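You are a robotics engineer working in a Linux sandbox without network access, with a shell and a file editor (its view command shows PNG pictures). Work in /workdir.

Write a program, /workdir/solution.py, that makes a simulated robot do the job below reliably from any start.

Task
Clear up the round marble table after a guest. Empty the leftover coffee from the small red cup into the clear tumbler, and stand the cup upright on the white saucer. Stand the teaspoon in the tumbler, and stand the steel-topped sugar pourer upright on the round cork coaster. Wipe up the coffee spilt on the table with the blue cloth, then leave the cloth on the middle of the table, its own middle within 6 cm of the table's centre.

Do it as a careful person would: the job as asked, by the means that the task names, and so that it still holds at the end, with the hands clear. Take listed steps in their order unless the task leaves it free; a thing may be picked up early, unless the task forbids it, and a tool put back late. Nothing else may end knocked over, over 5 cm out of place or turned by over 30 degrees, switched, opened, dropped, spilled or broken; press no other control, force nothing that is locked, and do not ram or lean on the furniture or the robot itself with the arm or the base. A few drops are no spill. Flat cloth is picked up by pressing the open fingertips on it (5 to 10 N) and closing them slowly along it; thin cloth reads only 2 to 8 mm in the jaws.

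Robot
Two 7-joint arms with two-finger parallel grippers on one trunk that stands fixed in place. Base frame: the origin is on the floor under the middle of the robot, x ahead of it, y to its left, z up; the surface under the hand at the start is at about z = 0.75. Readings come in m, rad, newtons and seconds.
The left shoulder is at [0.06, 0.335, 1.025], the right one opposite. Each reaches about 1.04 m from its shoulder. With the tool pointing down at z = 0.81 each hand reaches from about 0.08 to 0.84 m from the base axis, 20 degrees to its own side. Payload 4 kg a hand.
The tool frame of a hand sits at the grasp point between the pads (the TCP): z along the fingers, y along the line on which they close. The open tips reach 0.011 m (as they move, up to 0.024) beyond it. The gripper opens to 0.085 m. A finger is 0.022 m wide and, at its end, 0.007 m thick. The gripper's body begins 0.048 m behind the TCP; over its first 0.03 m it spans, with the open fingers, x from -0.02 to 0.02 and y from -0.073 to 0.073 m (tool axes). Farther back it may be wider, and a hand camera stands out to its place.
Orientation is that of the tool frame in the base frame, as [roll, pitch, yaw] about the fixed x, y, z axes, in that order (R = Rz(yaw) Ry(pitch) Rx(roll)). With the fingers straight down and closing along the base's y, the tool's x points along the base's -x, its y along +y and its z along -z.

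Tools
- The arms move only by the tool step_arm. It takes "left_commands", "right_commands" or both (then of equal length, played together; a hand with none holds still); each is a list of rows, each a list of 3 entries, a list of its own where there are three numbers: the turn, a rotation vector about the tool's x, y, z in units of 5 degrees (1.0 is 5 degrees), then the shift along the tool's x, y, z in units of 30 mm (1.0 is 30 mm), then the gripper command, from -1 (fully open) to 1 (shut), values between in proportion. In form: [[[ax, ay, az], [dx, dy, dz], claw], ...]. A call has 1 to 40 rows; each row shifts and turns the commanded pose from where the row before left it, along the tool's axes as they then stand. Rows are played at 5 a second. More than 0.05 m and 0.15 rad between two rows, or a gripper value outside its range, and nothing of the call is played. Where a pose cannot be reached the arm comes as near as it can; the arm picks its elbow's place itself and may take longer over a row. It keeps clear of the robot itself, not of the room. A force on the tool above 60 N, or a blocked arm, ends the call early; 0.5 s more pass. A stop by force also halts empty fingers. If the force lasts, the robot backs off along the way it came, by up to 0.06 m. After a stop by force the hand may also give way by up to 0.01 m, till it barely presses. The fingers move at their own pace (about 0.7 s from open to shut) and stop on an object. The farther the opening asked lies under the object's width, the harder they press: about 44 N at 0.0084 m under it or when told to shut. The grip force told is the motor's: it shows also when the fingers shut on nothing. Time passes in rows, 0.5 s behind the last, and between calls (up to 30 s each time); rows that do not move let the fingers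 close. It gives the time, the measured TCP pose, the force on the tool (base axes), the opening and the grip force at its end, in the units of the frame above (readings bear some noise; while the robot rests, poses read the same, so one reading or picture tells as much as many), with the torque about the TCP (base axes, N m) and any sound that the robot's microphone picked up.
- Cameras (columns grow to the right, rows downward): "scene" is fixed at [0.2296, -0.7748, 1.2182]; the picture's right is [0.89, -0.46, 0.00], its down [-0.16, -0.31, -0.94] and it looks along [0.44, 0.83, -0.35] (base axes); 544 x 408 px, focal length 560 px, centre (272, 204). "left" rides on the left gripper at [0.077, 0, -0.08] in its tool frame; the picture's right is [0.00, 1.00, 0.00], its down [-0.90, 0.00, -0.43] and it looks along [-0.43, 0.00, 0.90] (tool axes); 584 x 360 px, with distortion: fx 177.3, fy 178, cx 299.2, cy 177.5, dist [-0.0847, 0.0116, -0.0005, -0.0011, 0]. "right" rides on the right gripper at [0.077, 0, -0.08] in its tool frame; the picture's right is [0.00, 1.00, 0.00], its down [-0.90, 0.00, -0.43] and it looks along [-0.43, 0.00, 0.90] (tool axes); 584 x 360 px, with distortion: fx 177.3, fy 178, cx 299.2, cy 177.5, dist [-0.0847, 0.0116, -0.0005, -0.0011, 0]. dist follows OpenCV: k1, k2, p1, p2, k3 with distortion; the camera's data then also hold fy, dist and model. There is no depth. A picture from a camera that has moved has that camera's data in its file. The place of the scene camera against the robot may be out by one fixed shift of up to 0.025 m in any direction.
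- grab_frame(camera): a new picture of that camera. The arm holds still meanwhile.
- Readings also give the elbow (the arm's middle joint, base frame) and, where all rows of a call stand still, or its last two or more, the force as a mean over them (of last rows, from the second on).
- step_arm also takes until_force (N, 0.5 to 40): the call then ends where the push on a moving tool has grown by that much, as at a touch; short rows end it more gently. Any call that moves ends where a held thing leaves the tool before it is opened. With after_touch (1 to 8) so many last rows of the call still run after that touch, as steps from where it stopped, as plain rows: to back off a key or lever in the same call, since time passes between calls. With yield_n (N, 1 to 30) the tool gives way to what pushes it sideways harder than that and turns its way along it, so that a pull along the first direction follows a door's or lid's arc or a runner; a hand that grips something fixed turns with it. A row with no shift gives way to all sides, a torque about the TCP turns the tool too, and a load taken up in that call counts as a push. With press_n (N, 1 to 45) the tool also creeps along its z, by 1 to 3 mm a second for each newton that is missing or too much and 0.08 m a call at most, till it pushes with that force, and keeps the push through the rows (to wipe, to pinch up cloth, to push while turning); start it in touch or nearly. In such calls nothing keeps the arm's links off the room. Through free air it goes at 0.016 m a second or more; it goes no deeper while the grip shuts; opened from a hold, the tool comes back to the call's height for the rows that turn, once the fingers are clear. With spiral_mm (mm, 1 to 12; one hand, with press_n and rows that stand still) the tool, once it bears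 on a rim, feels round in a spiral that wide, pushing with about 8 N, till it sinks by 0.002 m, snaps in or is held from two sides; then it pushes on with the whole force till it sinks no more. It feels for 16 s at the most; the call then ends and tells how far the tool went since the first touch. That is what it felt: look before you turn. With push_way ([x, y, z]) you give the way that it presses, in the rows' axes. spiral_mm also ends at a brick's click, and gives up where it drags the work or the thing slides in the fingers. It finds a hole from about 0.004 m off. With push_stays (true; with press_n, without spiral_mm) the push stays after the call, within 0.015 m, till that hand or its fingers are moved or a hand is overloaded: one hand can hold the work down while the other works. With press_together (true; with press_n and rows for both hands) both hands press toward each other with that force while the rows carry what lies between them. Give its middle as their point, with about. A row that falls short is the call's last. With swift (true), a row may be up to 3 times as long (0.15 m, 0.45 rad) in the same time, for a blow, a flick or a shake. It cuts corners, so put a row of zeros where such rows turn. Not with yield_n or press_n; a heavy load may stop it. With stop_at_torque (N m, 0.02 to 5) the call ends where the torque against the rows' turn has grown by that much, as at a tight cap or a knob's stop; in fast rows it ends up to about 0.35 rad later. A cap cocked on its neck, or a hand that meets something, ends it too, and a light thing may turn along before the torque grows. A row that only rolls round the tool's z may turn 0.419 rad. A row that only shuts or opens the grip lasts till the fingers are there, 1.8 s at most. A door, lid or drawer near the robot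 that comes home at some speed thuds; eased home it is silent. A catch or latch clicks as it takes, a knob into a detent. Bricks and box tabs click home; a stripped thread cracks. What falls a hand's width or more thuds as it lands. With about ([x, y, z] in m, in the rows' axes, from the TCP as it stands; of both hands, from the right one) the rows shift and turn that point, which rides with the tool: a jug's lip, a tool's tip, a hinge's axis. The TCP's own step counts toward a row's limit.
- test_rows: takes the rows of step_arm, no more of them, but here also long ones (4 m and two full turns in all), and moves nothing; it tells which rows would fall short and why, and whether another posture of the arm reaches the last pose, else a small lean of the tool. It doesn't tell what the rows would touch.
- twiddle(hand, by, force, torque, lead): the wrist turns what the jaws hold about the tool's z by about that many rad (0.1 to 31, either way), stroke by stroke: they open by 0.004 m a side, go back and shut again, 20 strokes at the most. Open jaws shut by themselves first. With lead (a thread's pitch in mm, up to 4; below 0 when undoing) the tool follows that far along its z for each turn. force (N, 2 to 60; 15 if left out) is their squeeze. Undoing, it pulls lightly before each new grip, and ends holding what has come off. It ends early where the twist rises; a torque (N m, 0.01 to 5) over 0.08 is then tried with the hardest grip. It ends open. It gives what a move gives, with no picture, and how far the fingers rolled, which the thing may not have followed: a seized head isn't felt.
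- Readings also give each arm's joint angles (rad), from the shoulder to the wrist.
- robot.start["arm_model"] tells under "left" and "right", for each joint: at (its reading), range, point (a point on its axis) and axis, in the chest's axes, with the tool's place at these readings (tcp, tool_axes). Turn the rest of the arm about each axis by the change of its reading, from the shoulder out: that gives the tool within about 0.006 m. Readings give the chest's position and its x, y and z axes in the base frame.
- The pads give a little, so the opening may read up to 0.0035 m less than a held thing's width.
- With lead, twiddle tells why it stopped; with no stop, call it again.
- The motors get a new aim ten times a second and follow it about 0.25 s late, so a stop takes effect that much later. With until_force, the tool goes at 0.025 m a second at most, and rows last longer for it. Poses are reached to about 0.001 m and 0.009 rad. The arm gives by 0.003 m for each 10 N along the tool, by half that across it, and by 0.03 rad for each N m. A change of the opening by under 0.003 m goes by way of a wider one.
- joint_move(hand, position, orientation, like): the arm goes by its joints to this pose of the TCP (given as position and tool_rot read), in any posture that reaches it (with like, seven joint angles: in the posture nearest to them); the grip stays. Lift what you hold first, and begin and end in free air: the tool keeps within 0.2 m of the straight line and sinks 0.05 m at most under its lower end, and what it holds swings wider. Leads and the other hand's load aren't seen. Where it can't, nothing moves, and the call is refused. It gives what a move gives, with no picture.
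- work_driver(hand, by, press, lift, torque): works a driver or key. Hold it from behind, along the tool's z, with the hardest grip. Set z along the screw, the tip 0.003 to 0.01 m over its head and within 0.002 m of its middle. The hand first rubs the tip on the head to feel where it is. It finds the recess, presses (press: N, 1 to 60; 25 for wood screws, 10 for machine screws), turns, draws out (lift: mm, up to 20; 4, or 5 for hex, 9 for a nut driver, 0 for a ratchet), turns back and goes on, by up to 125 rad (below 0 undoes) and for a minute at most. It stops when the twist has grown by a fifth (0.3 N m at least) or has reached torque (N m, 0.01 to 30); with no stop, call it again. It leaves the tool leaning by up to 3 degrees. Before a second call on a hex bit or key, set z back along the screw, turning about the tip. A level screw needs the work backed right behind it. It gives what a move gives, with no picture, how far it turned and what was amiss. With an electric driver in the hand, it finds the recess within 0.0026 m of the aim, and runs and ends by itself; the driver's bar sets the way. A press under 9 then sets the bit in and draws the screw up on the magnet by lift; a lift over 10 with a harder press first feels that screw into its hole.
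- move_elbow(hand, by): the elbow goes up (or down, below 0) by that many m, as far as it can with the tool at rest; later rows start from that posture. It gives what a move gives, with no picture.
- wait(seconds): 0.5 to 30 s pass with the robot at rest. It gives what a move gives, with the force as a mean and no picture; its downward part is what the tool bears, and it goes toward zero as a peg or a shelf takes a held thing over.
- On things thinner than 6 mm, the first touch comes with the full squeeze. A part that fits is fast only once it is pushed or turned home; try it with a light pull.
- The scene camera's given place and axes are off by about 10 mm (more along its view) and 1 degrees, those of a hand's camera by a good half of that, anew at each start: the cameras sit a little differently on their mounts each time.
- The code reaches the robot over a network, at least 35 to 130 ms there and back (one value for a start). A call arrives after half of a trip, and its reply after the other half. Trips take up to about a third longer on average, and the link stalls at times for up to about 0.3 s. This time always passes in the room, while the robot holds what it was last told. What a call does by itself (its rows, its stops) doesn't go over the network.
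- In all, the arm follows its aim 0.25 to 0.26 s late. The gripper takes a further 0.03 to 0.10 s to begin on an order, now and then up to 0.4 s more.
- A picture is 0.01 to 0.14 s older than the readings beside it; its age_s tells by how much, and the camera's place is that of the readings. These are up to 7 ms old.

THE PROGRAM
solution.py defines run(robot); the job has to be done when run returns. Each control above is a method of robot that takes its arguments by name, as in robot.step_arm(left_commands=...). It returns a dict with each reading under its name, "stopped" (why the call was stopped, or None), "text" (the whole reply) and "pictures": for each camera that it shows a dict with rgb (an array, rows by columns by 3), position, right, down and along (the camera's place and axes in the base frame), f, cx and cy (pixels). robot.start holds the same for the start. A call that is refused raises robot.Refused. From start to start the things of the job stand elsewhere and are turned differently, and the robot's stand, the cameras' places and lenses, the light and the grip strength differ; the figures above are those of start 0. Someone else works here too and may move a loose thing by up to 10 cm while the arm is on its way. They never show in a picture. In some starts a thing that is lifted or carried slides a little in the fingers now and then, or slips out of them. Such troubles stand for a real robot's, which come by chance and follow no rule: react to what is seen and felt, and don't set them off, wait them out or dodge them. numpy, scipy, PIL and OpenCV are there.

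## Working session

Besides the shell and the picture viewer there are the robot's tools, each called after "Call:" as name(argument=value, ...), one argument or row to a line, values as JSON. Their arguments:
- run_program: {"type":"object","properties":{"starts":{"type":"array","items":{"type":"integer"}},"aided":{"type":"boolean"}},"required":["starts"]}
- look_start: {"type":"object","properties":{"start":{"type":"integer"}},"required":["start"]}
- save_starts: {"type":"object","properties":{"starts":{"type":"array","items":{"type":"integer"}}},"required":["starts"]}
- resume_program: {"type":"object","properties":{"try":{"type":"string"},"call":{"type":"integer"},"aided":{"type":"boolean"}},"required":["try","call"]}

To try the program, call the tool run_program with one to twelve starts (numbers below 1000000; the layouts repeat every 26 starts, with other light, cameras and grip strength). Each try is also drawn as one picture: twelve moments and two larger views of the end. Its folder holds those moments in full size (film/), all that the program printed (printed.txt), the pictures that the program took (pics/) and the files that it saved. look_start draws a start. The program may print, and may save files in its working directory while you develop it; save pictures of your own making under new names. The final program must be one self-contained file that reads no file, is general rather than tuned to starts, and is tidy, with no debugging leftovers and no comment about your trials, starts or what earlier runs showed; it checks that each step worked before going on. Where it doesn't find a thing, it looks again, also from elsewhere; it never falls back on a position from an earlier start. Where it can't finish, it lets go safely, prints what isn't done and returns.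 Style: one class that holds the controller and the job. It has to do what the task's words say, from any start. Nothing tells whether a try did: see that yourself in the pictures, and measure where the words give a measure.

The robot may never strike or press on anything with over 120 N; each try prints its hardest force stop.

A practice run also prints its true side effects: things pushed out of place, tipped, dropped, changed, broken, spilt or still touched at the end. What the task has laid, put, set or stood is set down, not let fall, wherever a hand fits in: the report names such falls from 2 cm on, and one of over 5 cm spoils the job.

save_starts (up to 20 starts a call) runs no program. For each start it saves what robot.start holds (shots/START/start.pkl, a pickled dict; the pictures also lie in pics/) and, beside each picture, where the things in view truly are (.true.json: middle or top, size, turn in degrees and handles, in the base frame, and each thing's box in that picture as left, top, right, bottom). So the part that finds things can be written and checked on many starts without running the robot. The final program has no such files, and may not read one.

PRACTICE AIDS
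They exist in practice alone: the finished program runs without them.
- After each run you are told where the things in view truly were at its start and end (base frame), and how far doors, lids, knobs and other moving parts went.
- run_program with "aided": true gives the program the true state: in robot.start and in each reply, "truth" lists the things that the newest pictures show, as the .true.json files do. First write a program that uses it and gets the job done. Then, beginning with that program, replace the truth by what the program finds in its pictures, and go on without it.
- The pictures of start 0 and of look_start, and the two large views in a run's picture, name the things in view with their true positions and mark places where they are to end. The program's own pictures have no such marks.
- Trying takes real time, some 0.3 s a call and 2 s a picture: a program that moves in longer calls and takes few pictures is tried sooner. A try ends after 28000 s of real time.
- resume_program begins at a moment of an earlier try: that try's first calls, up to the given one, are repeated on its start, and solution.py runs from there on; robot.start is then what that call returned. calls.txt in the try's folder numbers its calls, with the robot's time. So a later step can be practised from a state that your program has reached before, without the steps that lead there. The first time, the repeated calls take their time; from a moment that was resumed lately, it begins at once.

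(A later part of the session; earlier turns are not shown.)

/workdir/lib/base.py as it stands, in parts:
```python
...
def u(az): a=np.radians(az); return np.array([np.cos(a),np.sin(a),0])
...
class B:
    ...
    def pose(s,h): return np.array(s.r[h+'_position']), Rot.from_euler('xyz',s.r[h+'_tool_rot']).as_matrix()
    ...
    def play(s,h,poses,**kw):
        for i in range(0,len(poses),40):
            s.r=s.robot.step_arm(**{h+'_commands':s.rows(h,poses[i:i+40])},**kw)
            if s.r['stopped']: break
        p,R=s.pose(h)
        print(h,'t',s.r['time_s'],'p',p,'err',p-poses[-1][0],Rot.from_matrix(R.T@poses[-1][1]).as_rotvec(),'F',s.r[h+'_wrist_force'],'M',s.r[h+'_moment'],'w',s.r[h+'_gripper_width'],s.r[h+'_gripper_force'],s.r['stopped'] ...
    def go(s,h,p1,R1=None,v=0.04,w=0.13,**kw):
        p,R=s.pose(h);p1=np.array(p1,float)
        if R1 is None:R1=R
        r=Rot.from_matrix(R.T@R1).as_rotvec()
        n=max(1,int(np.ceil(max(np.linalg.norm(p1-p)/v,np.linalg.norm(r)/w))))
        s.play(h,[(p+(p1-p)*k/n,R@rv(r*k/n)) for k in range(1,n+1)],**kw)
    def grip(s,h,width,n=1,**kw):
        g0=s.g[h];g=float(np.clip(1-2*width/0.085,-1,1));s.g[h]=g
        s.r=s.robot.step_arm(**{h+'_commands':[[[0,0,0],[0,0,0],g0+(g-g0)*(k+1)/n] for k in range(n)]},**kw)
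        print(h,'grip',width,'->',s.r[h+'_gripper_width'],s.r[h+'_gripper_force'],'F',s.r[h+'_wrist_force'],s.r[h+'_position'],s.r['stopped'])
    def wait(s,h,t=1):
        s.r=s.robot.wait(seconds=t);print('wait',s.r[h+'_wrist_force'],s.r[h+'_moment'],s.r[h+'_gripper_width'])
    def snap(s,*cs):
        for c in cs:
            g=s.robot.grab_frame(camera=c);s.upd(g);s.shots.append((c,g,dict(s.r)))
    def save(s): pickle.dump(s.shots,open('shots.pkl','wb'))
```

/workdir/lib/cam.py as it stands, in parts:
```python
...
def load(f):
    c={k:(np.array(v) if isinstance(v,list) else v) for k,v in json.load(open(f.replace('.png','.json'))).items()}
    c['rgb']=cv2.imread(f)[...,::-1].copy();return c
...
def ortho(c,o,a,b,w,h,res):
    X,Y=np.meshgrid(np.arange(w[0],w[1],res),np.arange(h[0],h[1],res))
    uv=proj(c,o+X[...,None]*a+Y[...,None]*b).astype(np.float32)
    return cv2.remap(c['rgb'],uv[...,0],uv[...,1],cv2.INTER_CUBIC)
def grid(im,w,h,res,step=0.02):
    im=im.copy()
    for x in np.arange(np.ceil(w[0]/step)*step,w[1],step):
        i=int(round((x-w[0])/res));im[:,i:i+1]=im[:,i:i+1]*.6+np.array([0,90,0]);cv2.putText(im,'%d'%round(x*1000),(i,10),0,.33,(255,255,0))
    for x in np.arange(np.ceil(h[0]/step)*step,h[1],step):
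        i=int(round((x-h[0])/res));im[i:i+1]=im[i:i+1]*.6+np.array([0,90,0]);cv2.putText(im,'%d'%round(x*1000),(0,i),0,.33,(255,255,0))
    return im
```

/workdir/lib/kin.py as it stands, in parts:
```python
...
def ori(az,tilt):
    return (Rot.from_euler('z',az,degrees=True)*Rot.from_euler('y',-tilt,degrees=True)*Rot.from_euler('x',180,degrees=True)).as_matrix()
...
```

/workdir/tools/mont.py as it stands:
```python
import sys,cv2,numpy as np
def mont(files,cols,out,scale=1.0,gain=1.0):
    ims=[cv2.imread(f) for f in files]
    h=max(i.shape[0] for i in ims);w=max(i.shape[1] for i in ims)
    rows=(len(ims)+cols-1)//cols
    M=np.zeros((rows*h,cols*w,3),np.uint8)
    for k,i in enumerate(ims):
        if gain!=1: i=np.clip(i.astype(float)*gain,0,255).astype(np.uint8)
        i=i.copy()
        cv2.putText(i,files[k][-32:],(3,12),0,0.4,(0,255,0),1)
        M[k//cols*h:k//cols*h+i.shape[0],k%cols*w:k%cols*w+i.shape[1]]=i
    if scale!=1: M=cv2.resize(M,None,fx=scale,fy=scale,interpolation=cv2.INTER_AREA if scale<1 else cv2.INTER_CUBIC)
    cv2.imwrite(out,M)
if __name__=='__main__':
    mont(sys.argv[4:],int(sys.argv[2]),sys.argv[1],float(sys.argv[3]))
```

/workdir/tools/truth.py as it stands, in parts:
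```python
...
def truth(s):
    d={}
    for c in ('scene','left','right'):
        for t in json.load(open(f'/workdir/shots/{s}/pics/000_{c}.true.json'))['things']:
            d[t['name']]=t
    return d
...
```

View /workdir/view/a.png

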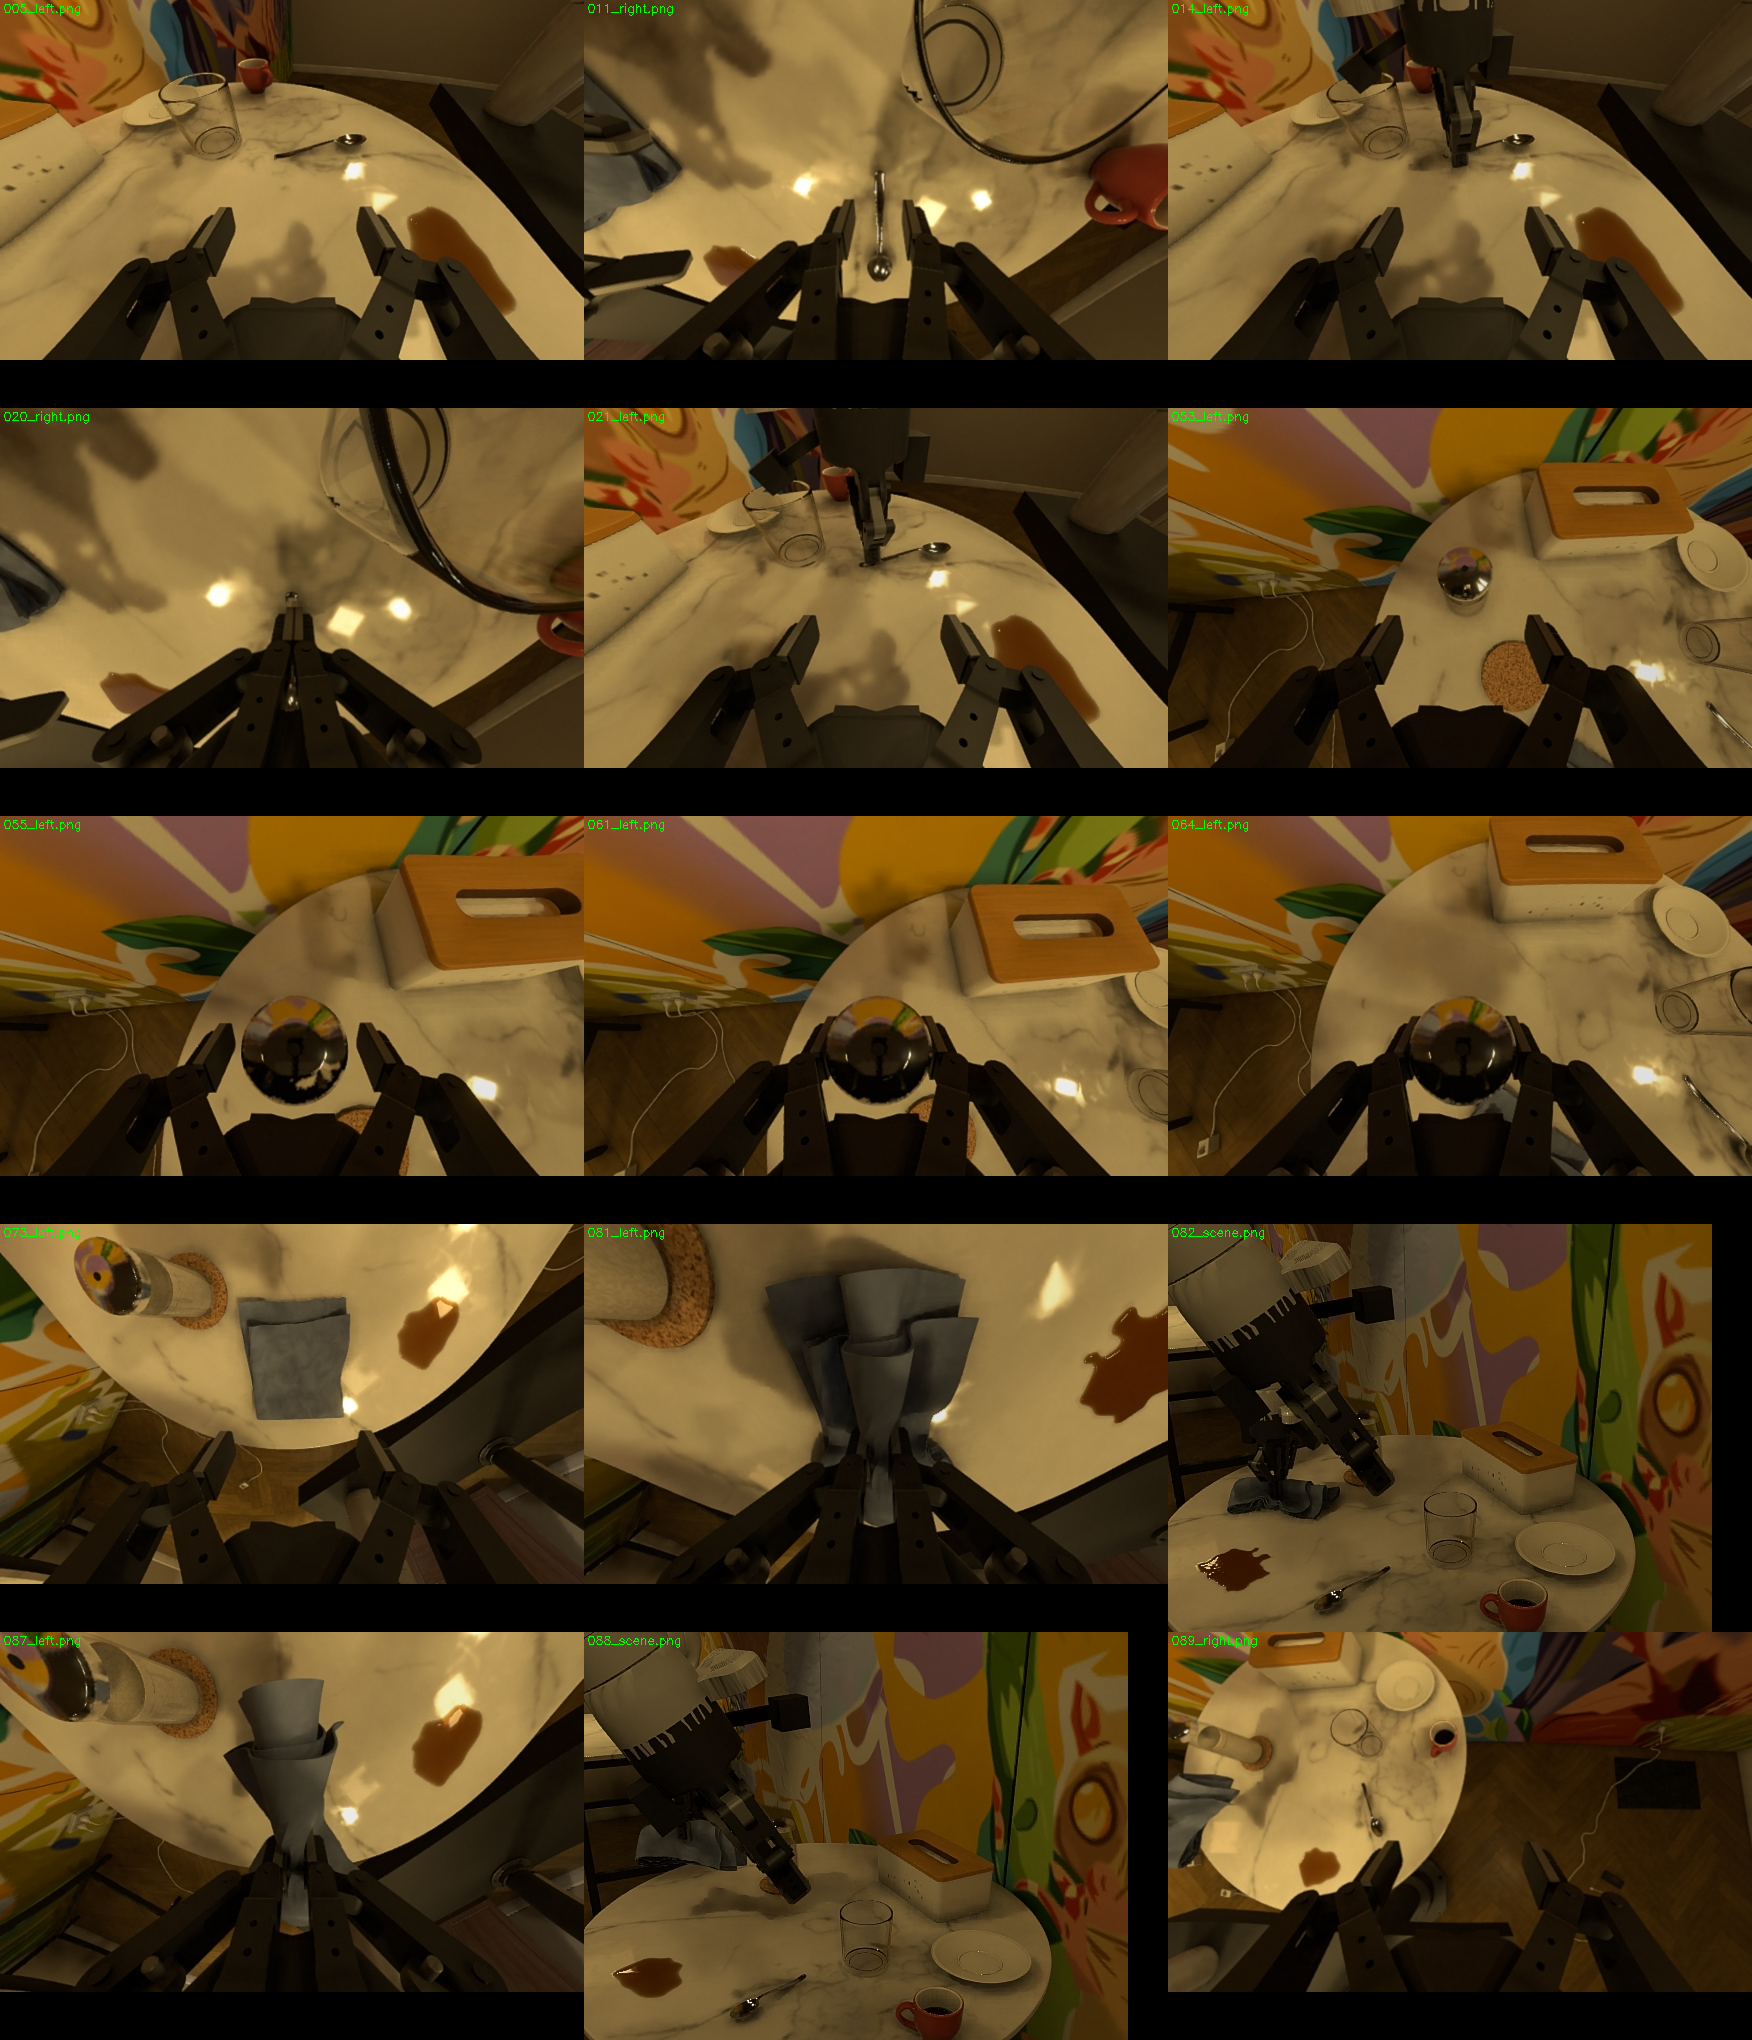

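```bash
cd /workdir; cat > /tmp/t.py <<'E'
import sys;sys.path.insert(0,'/workdir/lib')
from cam import *;from base import *
g=lambda im:(255*(im/255.)**0.7).astype(np.uint8)
out=[]
o=np.array([.461,-.126,.75]);w=(-.1,.1)
for f in ('004_start0/pics/005_left','004_start0/pics/021_left','004_start0/pics/088_scene'):
    c=load(f'/workdir/runs/{f}.png');h=(-.04,.03)
    out.append(grid(g(ortho(c,o,u(-157),-Z,w,h,.00025)),w,h,.00025,.01))
for f in ('004_start0/pics/011_right','002_start0/pics/024_right','002_start0/pics/007_right'):
    c=load(f'/workdir/runs/{f}.png');h=(-.035,.035)
    out.append(grid(g(ortho(c,o+Z*.004,u(-157),u(-67),w,h,.00025)),w,h,.00025,.01))
cv2.imwrite('/workdir/view/a.png',np.hstack([np.vstack([x[:280,:800] for x in out[:3]]),np.vstack([x[:280,:800] for x in out[3:]])])[...,::-1])
E
python3 /tmp/t.py
```

```text
(no output)
```

View /workdir/view/a.png

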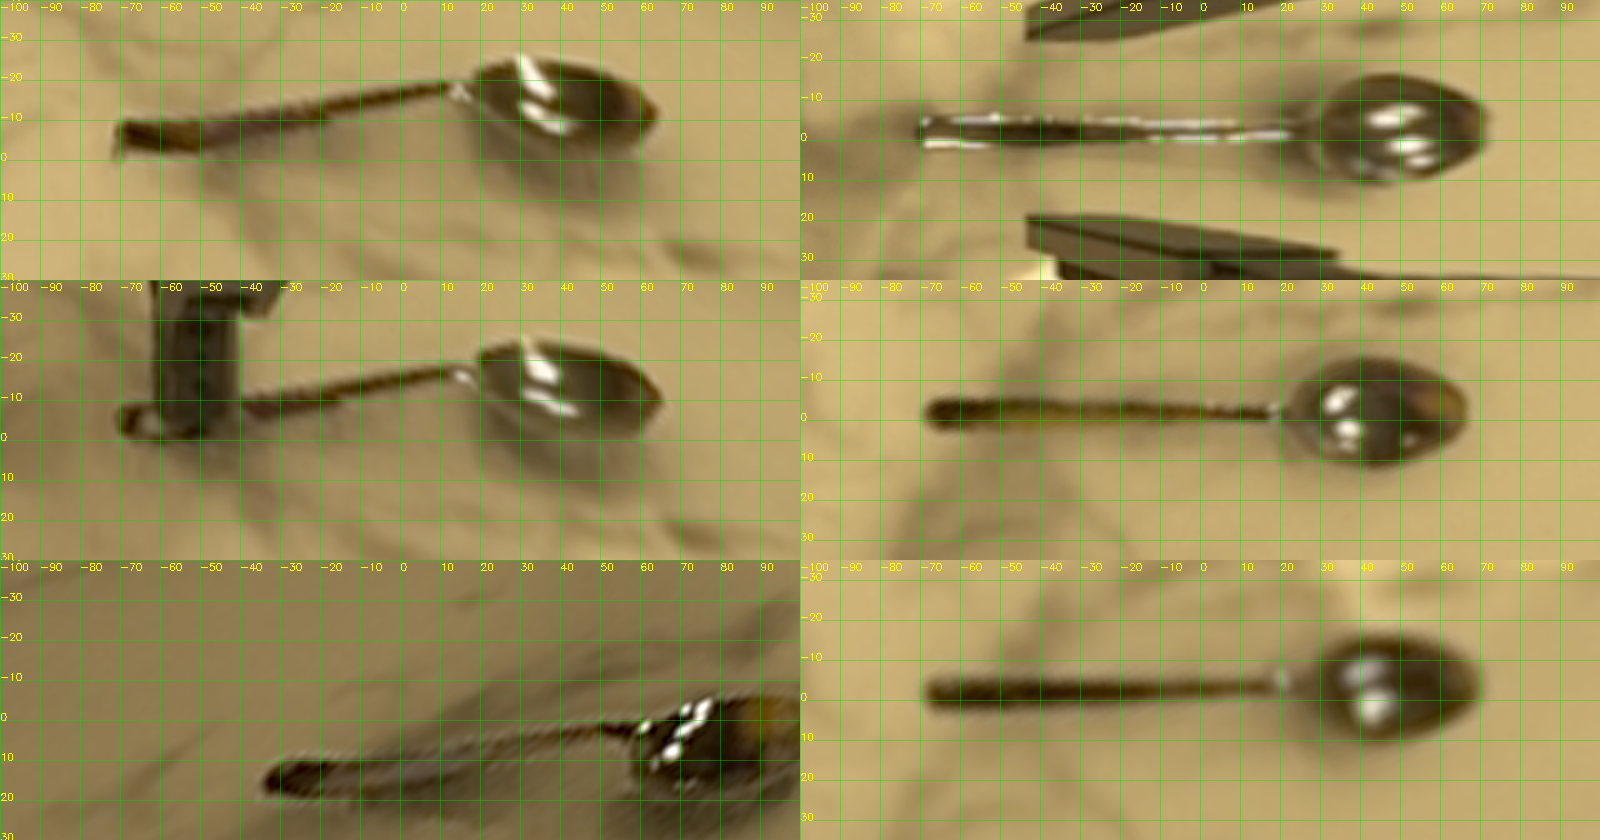

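```bash
cd /workdir; cat > /tmp/t.py <<'E'
import sys;sys.path.insert(0,'/workdir/lib');sys.path.insert(0,'/workdir/tools')
from cam import *;from base import *;from truth import truth
out=[]
for s in range(12):
    T=np.array(truth(s)['round marble table']['top'])
    c=load(f'/workdir/shots/{s}/pics/000_right.png');w=(-.44,.44);h=(-.44,.44)
    out.append(grid(ortho(c,T,-u(90),-u(0),w,h,.002),w,h,.002,.1))
cv2.imwrite('/workdir/view/a.png',np.vstack([np.hstack(out[i:i+4]) for i in (0,4,8)])[...,::-1])
E
python3 /tmp/t.py
```

```text
(no output)
```

View /workdir/view/a.png

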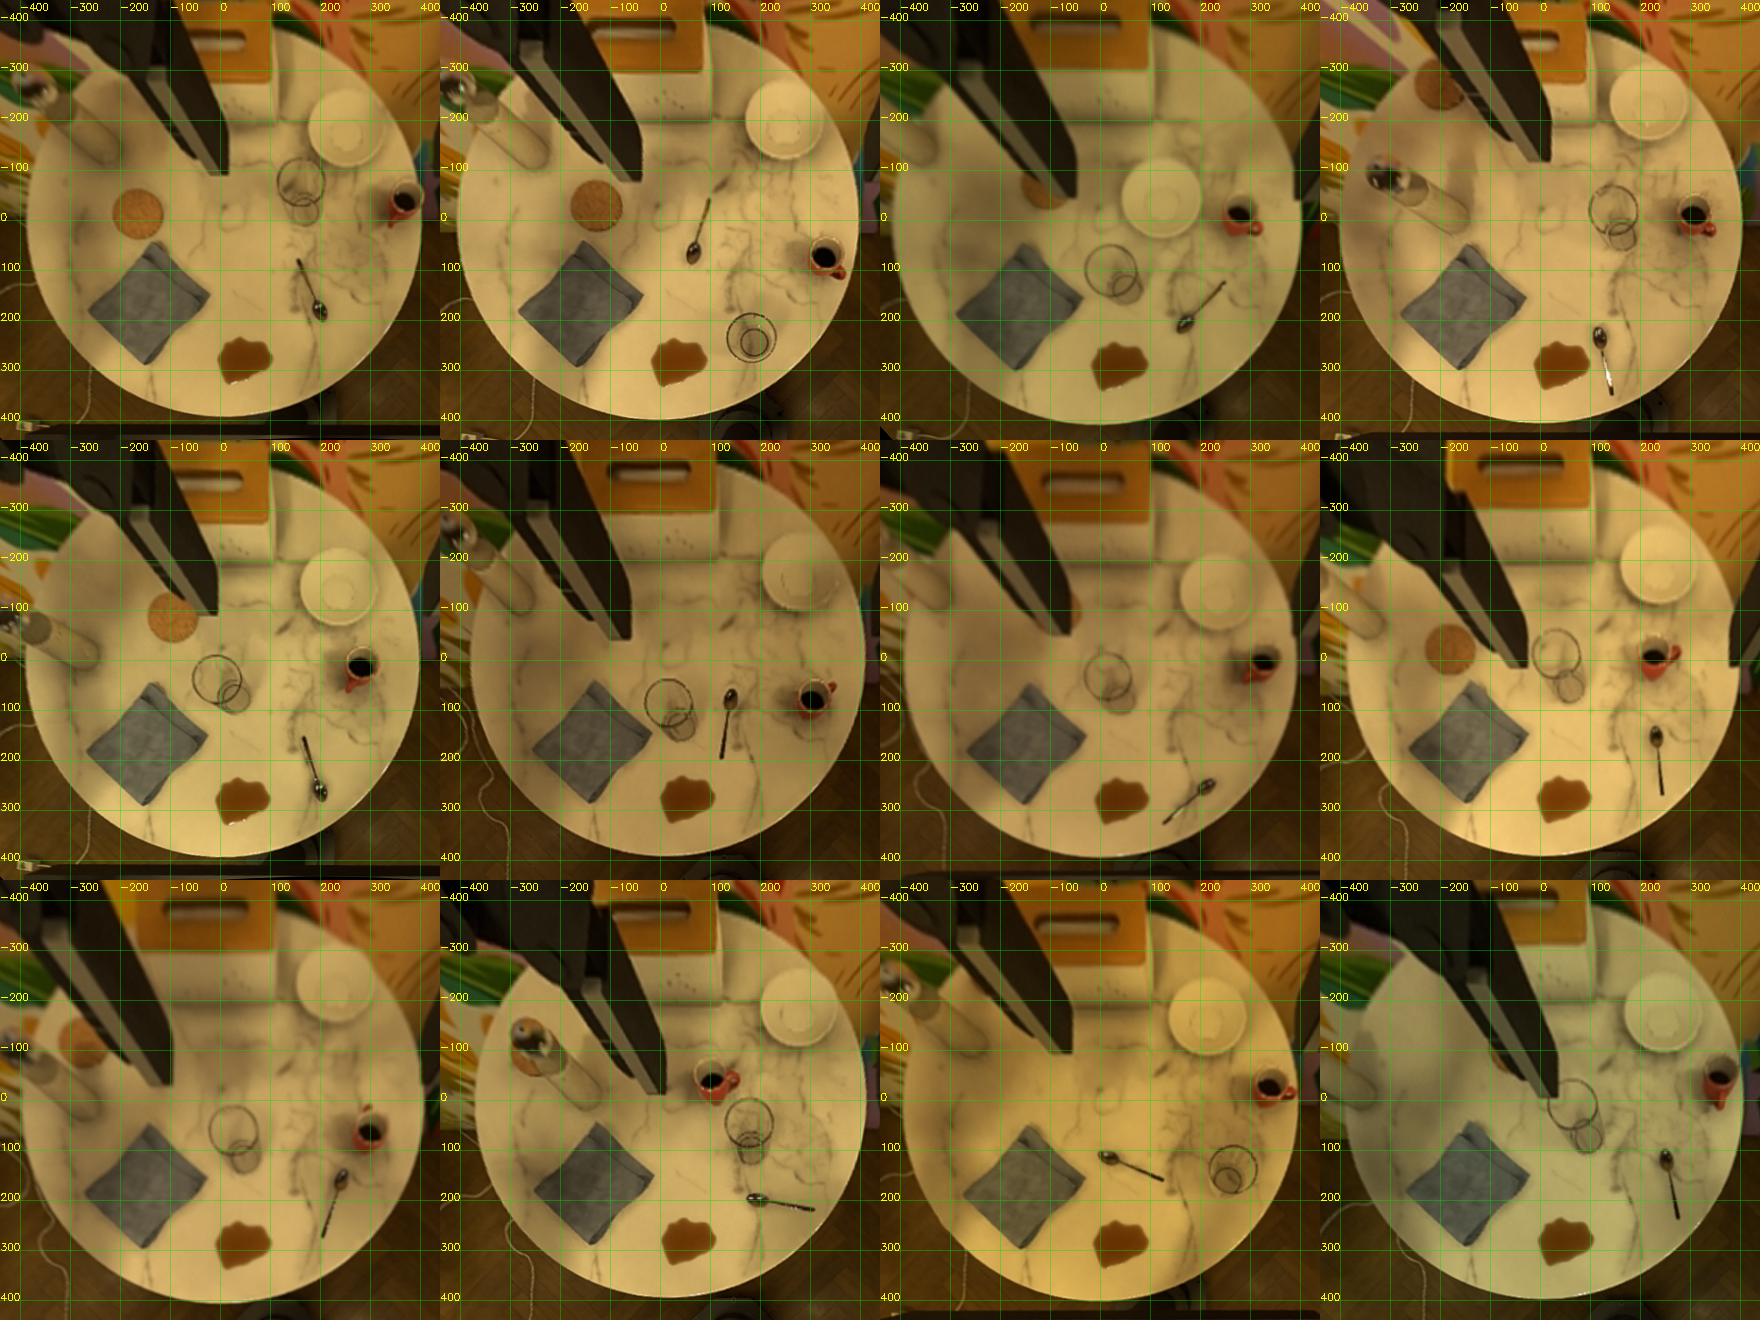

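```bash
cd /workdir; sed -i "s/s.r\['stopped'\],'q'/(s.r['stopped'] or '')[:75],'q'/; s/not l.startswith(('left','right','chest','time'))/not l.startswith(('left','right','chest','time','stopped'))/" lib/base.py; cat > solution.py <<'E'
import sys;sys.path.insert(0,'/workdir/lib')
from base import *
def run(robot):
    b=B(robot);T=b.T;b.g['left']=1;b.snap('right')
    C=lambda n:np.array(T[n]['centre'])
    S=np.array([0.323,0.005,0.9])
    b.go('right',[0.36,-0.3,0.95],ori(30,45))
    b.go('left',S+[0,0.05,0],ori(-90,0));b.snap('left')
    b.go('left',[S[0],S[1]+.05,0.80],v=0.02);b.snap('left','right')
    b.go('left',[S[0],S[1]+.05,0.76],v=0.004,until_force=4);b.snap('right')
    p,R=b.pose('left')
    b.go('left',p+[0,-0.1,0],v=0.01,press_n=6);b.snap('right')
    b.go('left',p+[0,0,0.12],v=0.02);b.snap('right','scene');print(T['microfibre cloth'])
    b.go('left',p+[0,0.15,0.15],v=0.02);b.snap('right','left','scene')
    b.save()
E
```

```text
(no output)
```

Call:
resume_program(
  try="004_start0",
  call=74,
  aided=true,
)

```text
start 0: the program ran to its end; ended at 115 s after 18 calls; force stops 0; side effects: tissue box cloth is still touched; picture: runs/005_start0/film.png
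truly, at the start (base frame, m): espresso cup middle [0.608, -0.295, 0.778], turned 150.0 degrees; tumbler middle [0.618, -0.113, 0.796], turned 118.0 degrees; saucer middle [0.773, -0.195, 0.76], turned -6.0 degrees; teaspoon middle [0.461, -0.126, 0.757], turned -157.0 degrees; sugar pourer middle [0.739, 0.284, 0.817], turned -174.0 degrees; coaster middle [0.611, 0.222, 0.753], turned 6.0 degrees; microfibre cloth middle [0.426, 0.197, 0.757]; round marble table top [0.603, 0.05, 0.75], turned -90.0 degrees
truly, at the end (base frame, m): espresso cup middle [0.608, -0.295, 0.778], turned 150.0 degrees; tumbler middle [0.618, -0.113, 0.796], turned 118.0 degrees; saucer middle [0.773, -0.195, 0.76], turned -6.0 degrees; teaspoon middle [0.46, -0.126, 0.757], turned -158.0 degrees; sugar pourer middle [0.61, 0.223, 0.823], turned -174.0 degrees; coaster middle [0.611, 0.222, 0.753], turned 6.0 degrees; microfibre cloth middle [0.323, 0.205, 0.911]; round marble table top [0.603, 0.05, 0.75], turned -90.0 degrees
right t 101.0 p [ 0.3755 -0.3175  0.9864] err [ 0.0155 -0.0175  0.0364] [ 0.1218  0.0934 -0.1576] F [-0.3, -1.2, -0.5] M [-0.02, 0.01, 0.0] w 0.0855 0.1  q [2.487, 0.234, 3.079, 2.531, -1.021, 0.663, 1.688] []
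left t 103.0 p [0.3233 0.0549 0.8999] err [ 0.0003 -0.0001 -0.0001] [-0.0006 -0.002   0.0068] F [1.2, 0.7, 0.0] M [0.01, 0.0, 0.27] w 0.0112 41.6  q [-0.037, 0.942, -1.531, 1.922, -2.159, -1.333, 2.904] []
left t 104.8 p [0.3234 0.0551 0.799 ] err [ 0.0004  0.0001 -0.001 ] [-0.001  0.002 -0.003] F [0.0, -0.1, 1.8] M [-0.03, 0.0, 0.24] w 0.0112 41.1  q [0.037, 1.089, -1.34, 2.035, -1.927, -1.173, 2.766] []
left t 106.6 p [0.3236 0.0549 0.7911] err [ 0.0006 -0.0001  0.0311] [ 0.    -0.002  0.   ] F [-0.2, 0.1, 3.3] M [-0.05, 0.01, 0.23] w 0.0116 41.6 stopped in row 5 (left hand): the force on the tool changed by as much as w q [0.044, 1.1, -1.321, 2.039, -1.908, -1.157, 2.758] []
left t 109.3 p [ 0.324  -0.044   0.7895] err [ 0.0004  0.0011 -0.0016] [-0.     0.006 -0.002] F [-0.5, 2.4, 5.3] M [0.07, 0.04, 0.24] w 0.0116 42.0  q [0.284, 1.147, -1.267, 1.777, -1.95, -1.215, 2.784] []
left t 111.6 p [0.3229 0.0549 0.9082] err [-0.0007  0.     -0.0029] [ 0.    -0.004  0.   ] F [0.5, -0.3, 0.1] M [-0.01, 0.0, 0.16] w 0.0113 41.2  q [-0.04, 0.915, -1.527, 1.909, -2.187, -1.333, 2.93] []
{'name': 'microfibre cloth', 'centre': [0.323, 0.055, 0.877], 'corners': [[0.388, 0.109, 0.85], [0.269, 0.127, 0.853], [0.273, -0.025, 0.868], [0.346, -0.035, 0.845]], 'top_z': 0.921}
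left t 114.2 p [0.3238 0.2048 0.942 ] err [ 0.0002 -0.0001  0.0009] [0.    0.002 0.002] F [0.4, 0.2, -1.4] M [0.03, -0.05, 0.2] w 0.0113 41.1  q [-0.48, 1.079, -1.97, 2.103, -2.19, -1.628, 2.967] []
```

```bash
cd /workdir/runs/005_start0/pics; ls *.png | tr '\n' ' ';python3 /workdir/tools/mont.py /workdir/view/a.png 3 1.0 $(ls *.png | tail -n 10)
```

```text
092_right.png 093_right.png 096_left.png 099_left.png 100_right.png 102_right.png 104_right.png 107_right.png 108_scene.png 110_right.png 111_left.png 112_scene.png 
```

View /workdir/view/a.png

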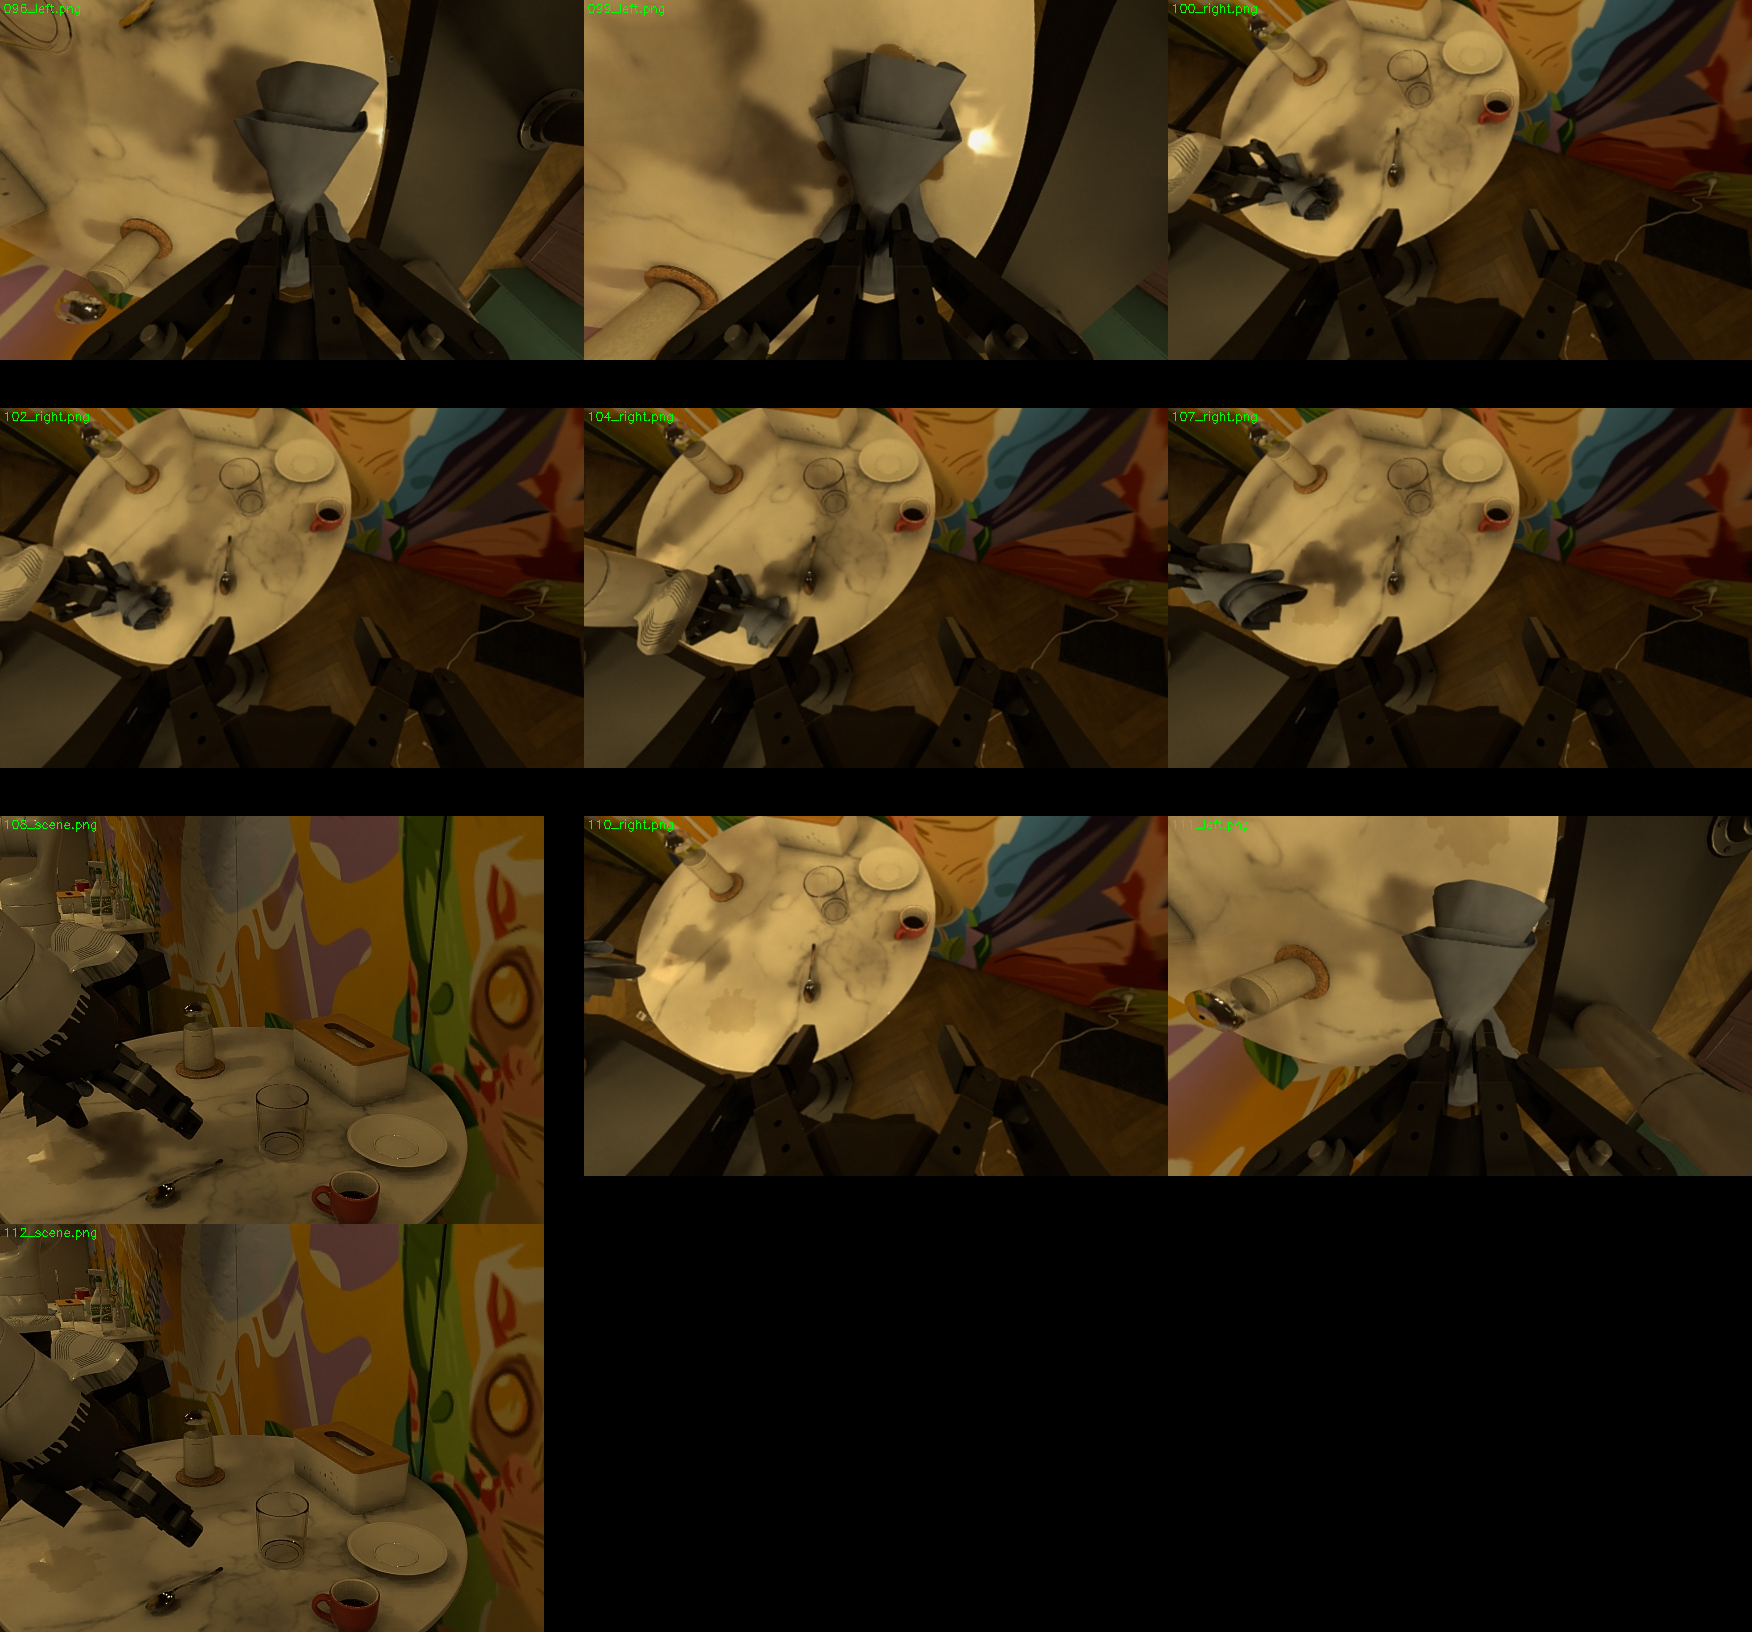

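```bash
cd /workdir; cat > solution.py <<'E'
import sys;sys.path.insert(0,'/workdir/lib')
from base import *
def run(robot):
    b=B(robot);T=b.T;b.g['left']=1;b.snap('right')
    C=lambda n:np.array(T[n]['centre'])
    S=np.array([0.323,0.005,0.9])
    b.go('right',[0.33,-0.15,0.9],ori(60,15))
    b.snap('right')
    b.go('right',[0.33,-0.3,0.95],ori(30,20))
    for k in range(3):
        b.go('left',[S[0]-.03,S[1]+.05,0.9],v=0.03)
        b.go('left',[S[0]-.03,S[1]+.05,0.80],v=0.02)
        b.go('left',[S[0]-.03,S[1]+.05,0.76],v=0.004,until_force=4)
        p,R=b.pose('left')
        W=[p+np.array(w) for w in ([0,0,0],[0,-.08,0],[.03,-.08,0],[.03,0,0],[.06,0,0],[.06,-.08,0])]
        P=[]
        for a,c in zip(W,W[1:]):
            n=int(np.ceil(np.linalg.norm(c-a)/.01));P+=[(a+(c-a)*(i+1)/n,R) for i in range(n)]
        b.play('left',P,press_n=6);b.snap('left')
        b.go('left',b.pose('left')[0]+[0,0,0.12],v=0.02);b.go('left',p+[0,0.15,0.15],v=0.03)
        b.go('right',[0.33,-0.15,0.9],ori(60,15));b.snap('right');b.go('right',[0.33,-0.3,0.95],ori(30,20))
    b.go('left',[0.45,0.05,0.95],ori(-40,0));b.go('left',[0.603,0.05,0.92],ori(0,0))
    b.go('left',[0.603,0.05,0.80],v=0.015);b.go('left',[0.603,0.05,0.76],v=0.004,until_force=2);b.snap('right');print(T['microfibre cloth'])
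    b.grip('left',0.085,8);b.go('left',[0.603,0.05,0.95],v=0.015);b.snap('left','right','scene');print(T['microfibre cloth'])
    b.go('left',[0.45,0.3,1.05],ori(-30,0))
    tum=C('tumbler');sp=C('teaspoon');yaw=T['teaspoon']['yaw']
    R=ori(yaw+180,0);g=sp-0.04*u(yaw);g[2]=0.776
    b.grip('right',0.03)
    b.go('right',g+Z*0.15,R);b.go('right',g+Z*0.01,R)
    b.go('right',g-Z*0.02,R,v=0.003,until_force=3);b.wait('right')
    b.grip('right',0.0,5);b.wait('right');b.snap('right');print(T['teaspoon']);g=b.pose('right')[0]
    b.go('right',g+Z*0.05,v=0.015);b.wait('right');b.snap('right');print(T['teaspoon'])
    b.go('right',g+Z*0.22,v=0.03)
    R2=ori(20,70);s=-R2[:,0];off=0.022*R2[:,2]
    tip=np.array([tum[0]-0.01,tum[1],0.87])
    b.go('right',tip-0.11*s-off,R2);b.snap('right','scene');print(T['teaspoon'])
    tip[2]=0.785;b.go('right',tip-0.11*s-off,R2,v=0.015);b.snap('right','scene')
    tip[2]=0.75;b.go('right',tip-0.11*s-off,R2,v=0.003,until_force=2);b.snap('right','scene');print(T['teaspoon'])
    b.grip('right',0.04,5);b.wait('right');b.snap('right','scene');print(T['teaspoon'])
    b.go('right',b.pose('right')[0]-0.06*R2[:,2]+0.04*Z,v=0.02);b.snap('scene','right');print(T['teaspoon'])
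    b.save()
E
```

```text
(no output)
```

Call:
resume_program(
  try="005_start0",
  call=92,
  aided=true,
)

```text
start 0: the program ran to its end; ended at 250 s after 73 calls; force stops 0; side effects: none; picture: runs/006_start0/film.png
truly, at the start (base frame, m): espresso cup middle [0.608, -0.295, 0.778], turned 150.0 degrees; tumbler middle [0.618, -0.113, 0.796], turned 118.0 degrees; saucer middle [0.773, -0.195, 0.76], turned -6.0 degrees; teaspoon middle [0.461, -0.126, 0.757], turned -157.0 degrees; sugar pourer middle [0.739, 0.284, 0.817], turned -174.0 degrees; coaster middle [0.611, 0.222, 0.753], turned 6.0 degrees; microfibre cloth middle [0.426, 0.197, 0.757]; round marble table top [0.603, 0.05, 0.75], turned -90.0 degrees
truly, at the end (base frame, m): espresso cup middle [0.608, -0.295, 0.778], turned 150.0 degrees; tumbler middle [0.618, -0.113, 0.796], turned 118.0 degrees; saucer middle [0.773, -0.195, 0.76], turned -6.0 degrees; teaspoon middle [0.484, -0.15, 0.757], turned -110.0 degrees; sugar pourer middle [0.61, 0.223, 0.823], turned -174.0 degrees; coaster middle [0.611, 0.222, 0.753], turned 6.0 degrees; microfibre cloth middle [0.6, 0.046, 0.774]; round marble table top [0.603, 0.05, 0.75], turned -90.0 degrees; bamboo lid middle [0.85, 0.05, 0.834], turned -90.0 degrees; tissue middle [0.846, 0.05, 0.818]; tissue box middle [0.85, 0.05, 0.791], turned -90.0 degrees
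': [0.46, -0.126, 0.757], 'size': [0.14, 0.029, 0.014], 'yaw': -158.0, 'tilt': 6, 'foot_top_z': [0.748, 0.766], 'handles': [[0.478, -0.119, 0.757]]}
right t 231.8 p [ 0.4972 -0.111   0.8235] err [-0.0002  0.0001 -0.0007] [ 0.    -0.002 -0.   ] F [0.4, 0.9, 0.2] M [0.0, -0.01, 0.01] w 0.0047 0.1  q [1.082, 0.918, 1.093, 1.696, -0.906, 1.114, 0.674] []
wait [0.2, 0.3, -0.3] [0.02, 0.02, 0.0] 0.0
{'name': 'teaspoon', 'centre': [0.484, -0.15, 0.757], 'size': [0.14, 0.029, 0.014], 'yaw': -110.0, 'tilt': 5, 'foot_top_z': [0.749, 0.765], 'handles': [[0.491, -0.132, 0.757]]}
right t 234.3 p [ 0.4983 -0.11    0.8255] err [ 0.0009  0.0011 -0.1687] [-0.0022 -0.005   0.    ] F [0.6, -0.2, 2.8] M [0.02, 0.04, 0.0] w 0.0 34.9 stopped in row 1 (right hand): the held thing left the tool; the commanded  q [1.079, 0.909, 1.08, 1.693, -0.897, 1.105, 0.667] []
right t 237.3 p [ 0.6243 -0.1083  0.9795] err [ 0.0004 -0.0011 -0.0014] [0.0044 0.0067 0.0042] F [-0.1, -0.3, 0.1] M [0.06, 0.03, -0.02] w 0.0 35.5  q [1.227, 0.939, 1.29, 2.306, -2.665, 1.091, 2.08] []
{'name': 'teaspoon', 'centre': [0.484, -0.15, 0.757], 'size': [0.14, 0.029, 0.014], 'yaw': -110.0, 'tilt': 5, 'foot_top_z': [0.749, 0.765], 'handles': [[0.491, -0.132, 0.757]]}
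right t 239.3 p [ 0.623  -0.1074  0.8944] err [-0.0009 -0.0002 -0.0015] [ 0.0006 -0.0023 -0.0048] F [-0.4, -0.1, 0.4] M [-0.02, -0.02, -0.04] w 0.0 35.5  q [1.148, 1.19, 1.129, 2.327, -2.915, 1.278, 2.084] []
right t 242.5 p [ 0.6241 -0.1054  0.8614] err [0.0002 0.0018 0.0005] [-0.0068 -0.0013 -0.0017] F [0.1, 1.0, 0.4] M [-0.03, 0.0, -0.02] w 0.0 35.0  q [1.129, 1.286, 1.073, 2.307, -2.995, 1.328, 2.077] []
{'name': 'teaspoon', 'centre': [0.484, -0.15, 0.757], 'size': [0.14, 0.029, 0.014], 'yaw': -110.0, 'tilt': 5, 'foot_top_z': [0.749, 0.765], 'handles': [[0.491, -0.132, 0.757]]}
right grip 0.04 -> 0.0401 0.1 F [-1.0, -0.5, 0.4] [0.6239, -0.1063, 0.8617] None
wait [0.5, -0.2, -0.1] [-0.01, -0.04, 0.01] 0.0401
{'name': 'teaspoon', 'centre': [0.484, -0.15, 0.757], 'size': [0.14, 0.029, 0.014], 'yaw': -110.0, 'tilt': 5, 'foot_top_z': [0.749, 0.765], 'handles': [[0.491, -0.132, 0.757]]}
right t 249.7 p [ 0.5713 -0.1249  0.9209] err [ 0.0004  0.0007 -0.0013] [0. 0. 0.] F [0.1, -0.7, -1.3] M [0.03, -0.1, -0.02] w 0.0401 0.1  q [1.178, 1.11, 1.187, 2.505, -2.843, 1.4, 2.135] []
{'name': 'teaspoon', 'centre': [0.484, -0.15, 0.757], 'size': [0.14, 0.029, 0.014], 'yaw': -110.0, 'tilt': 5, 'foot_top_z': [0.749, 0.765], 'handles': [[0.491, -0.132, 0.757]]}
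```

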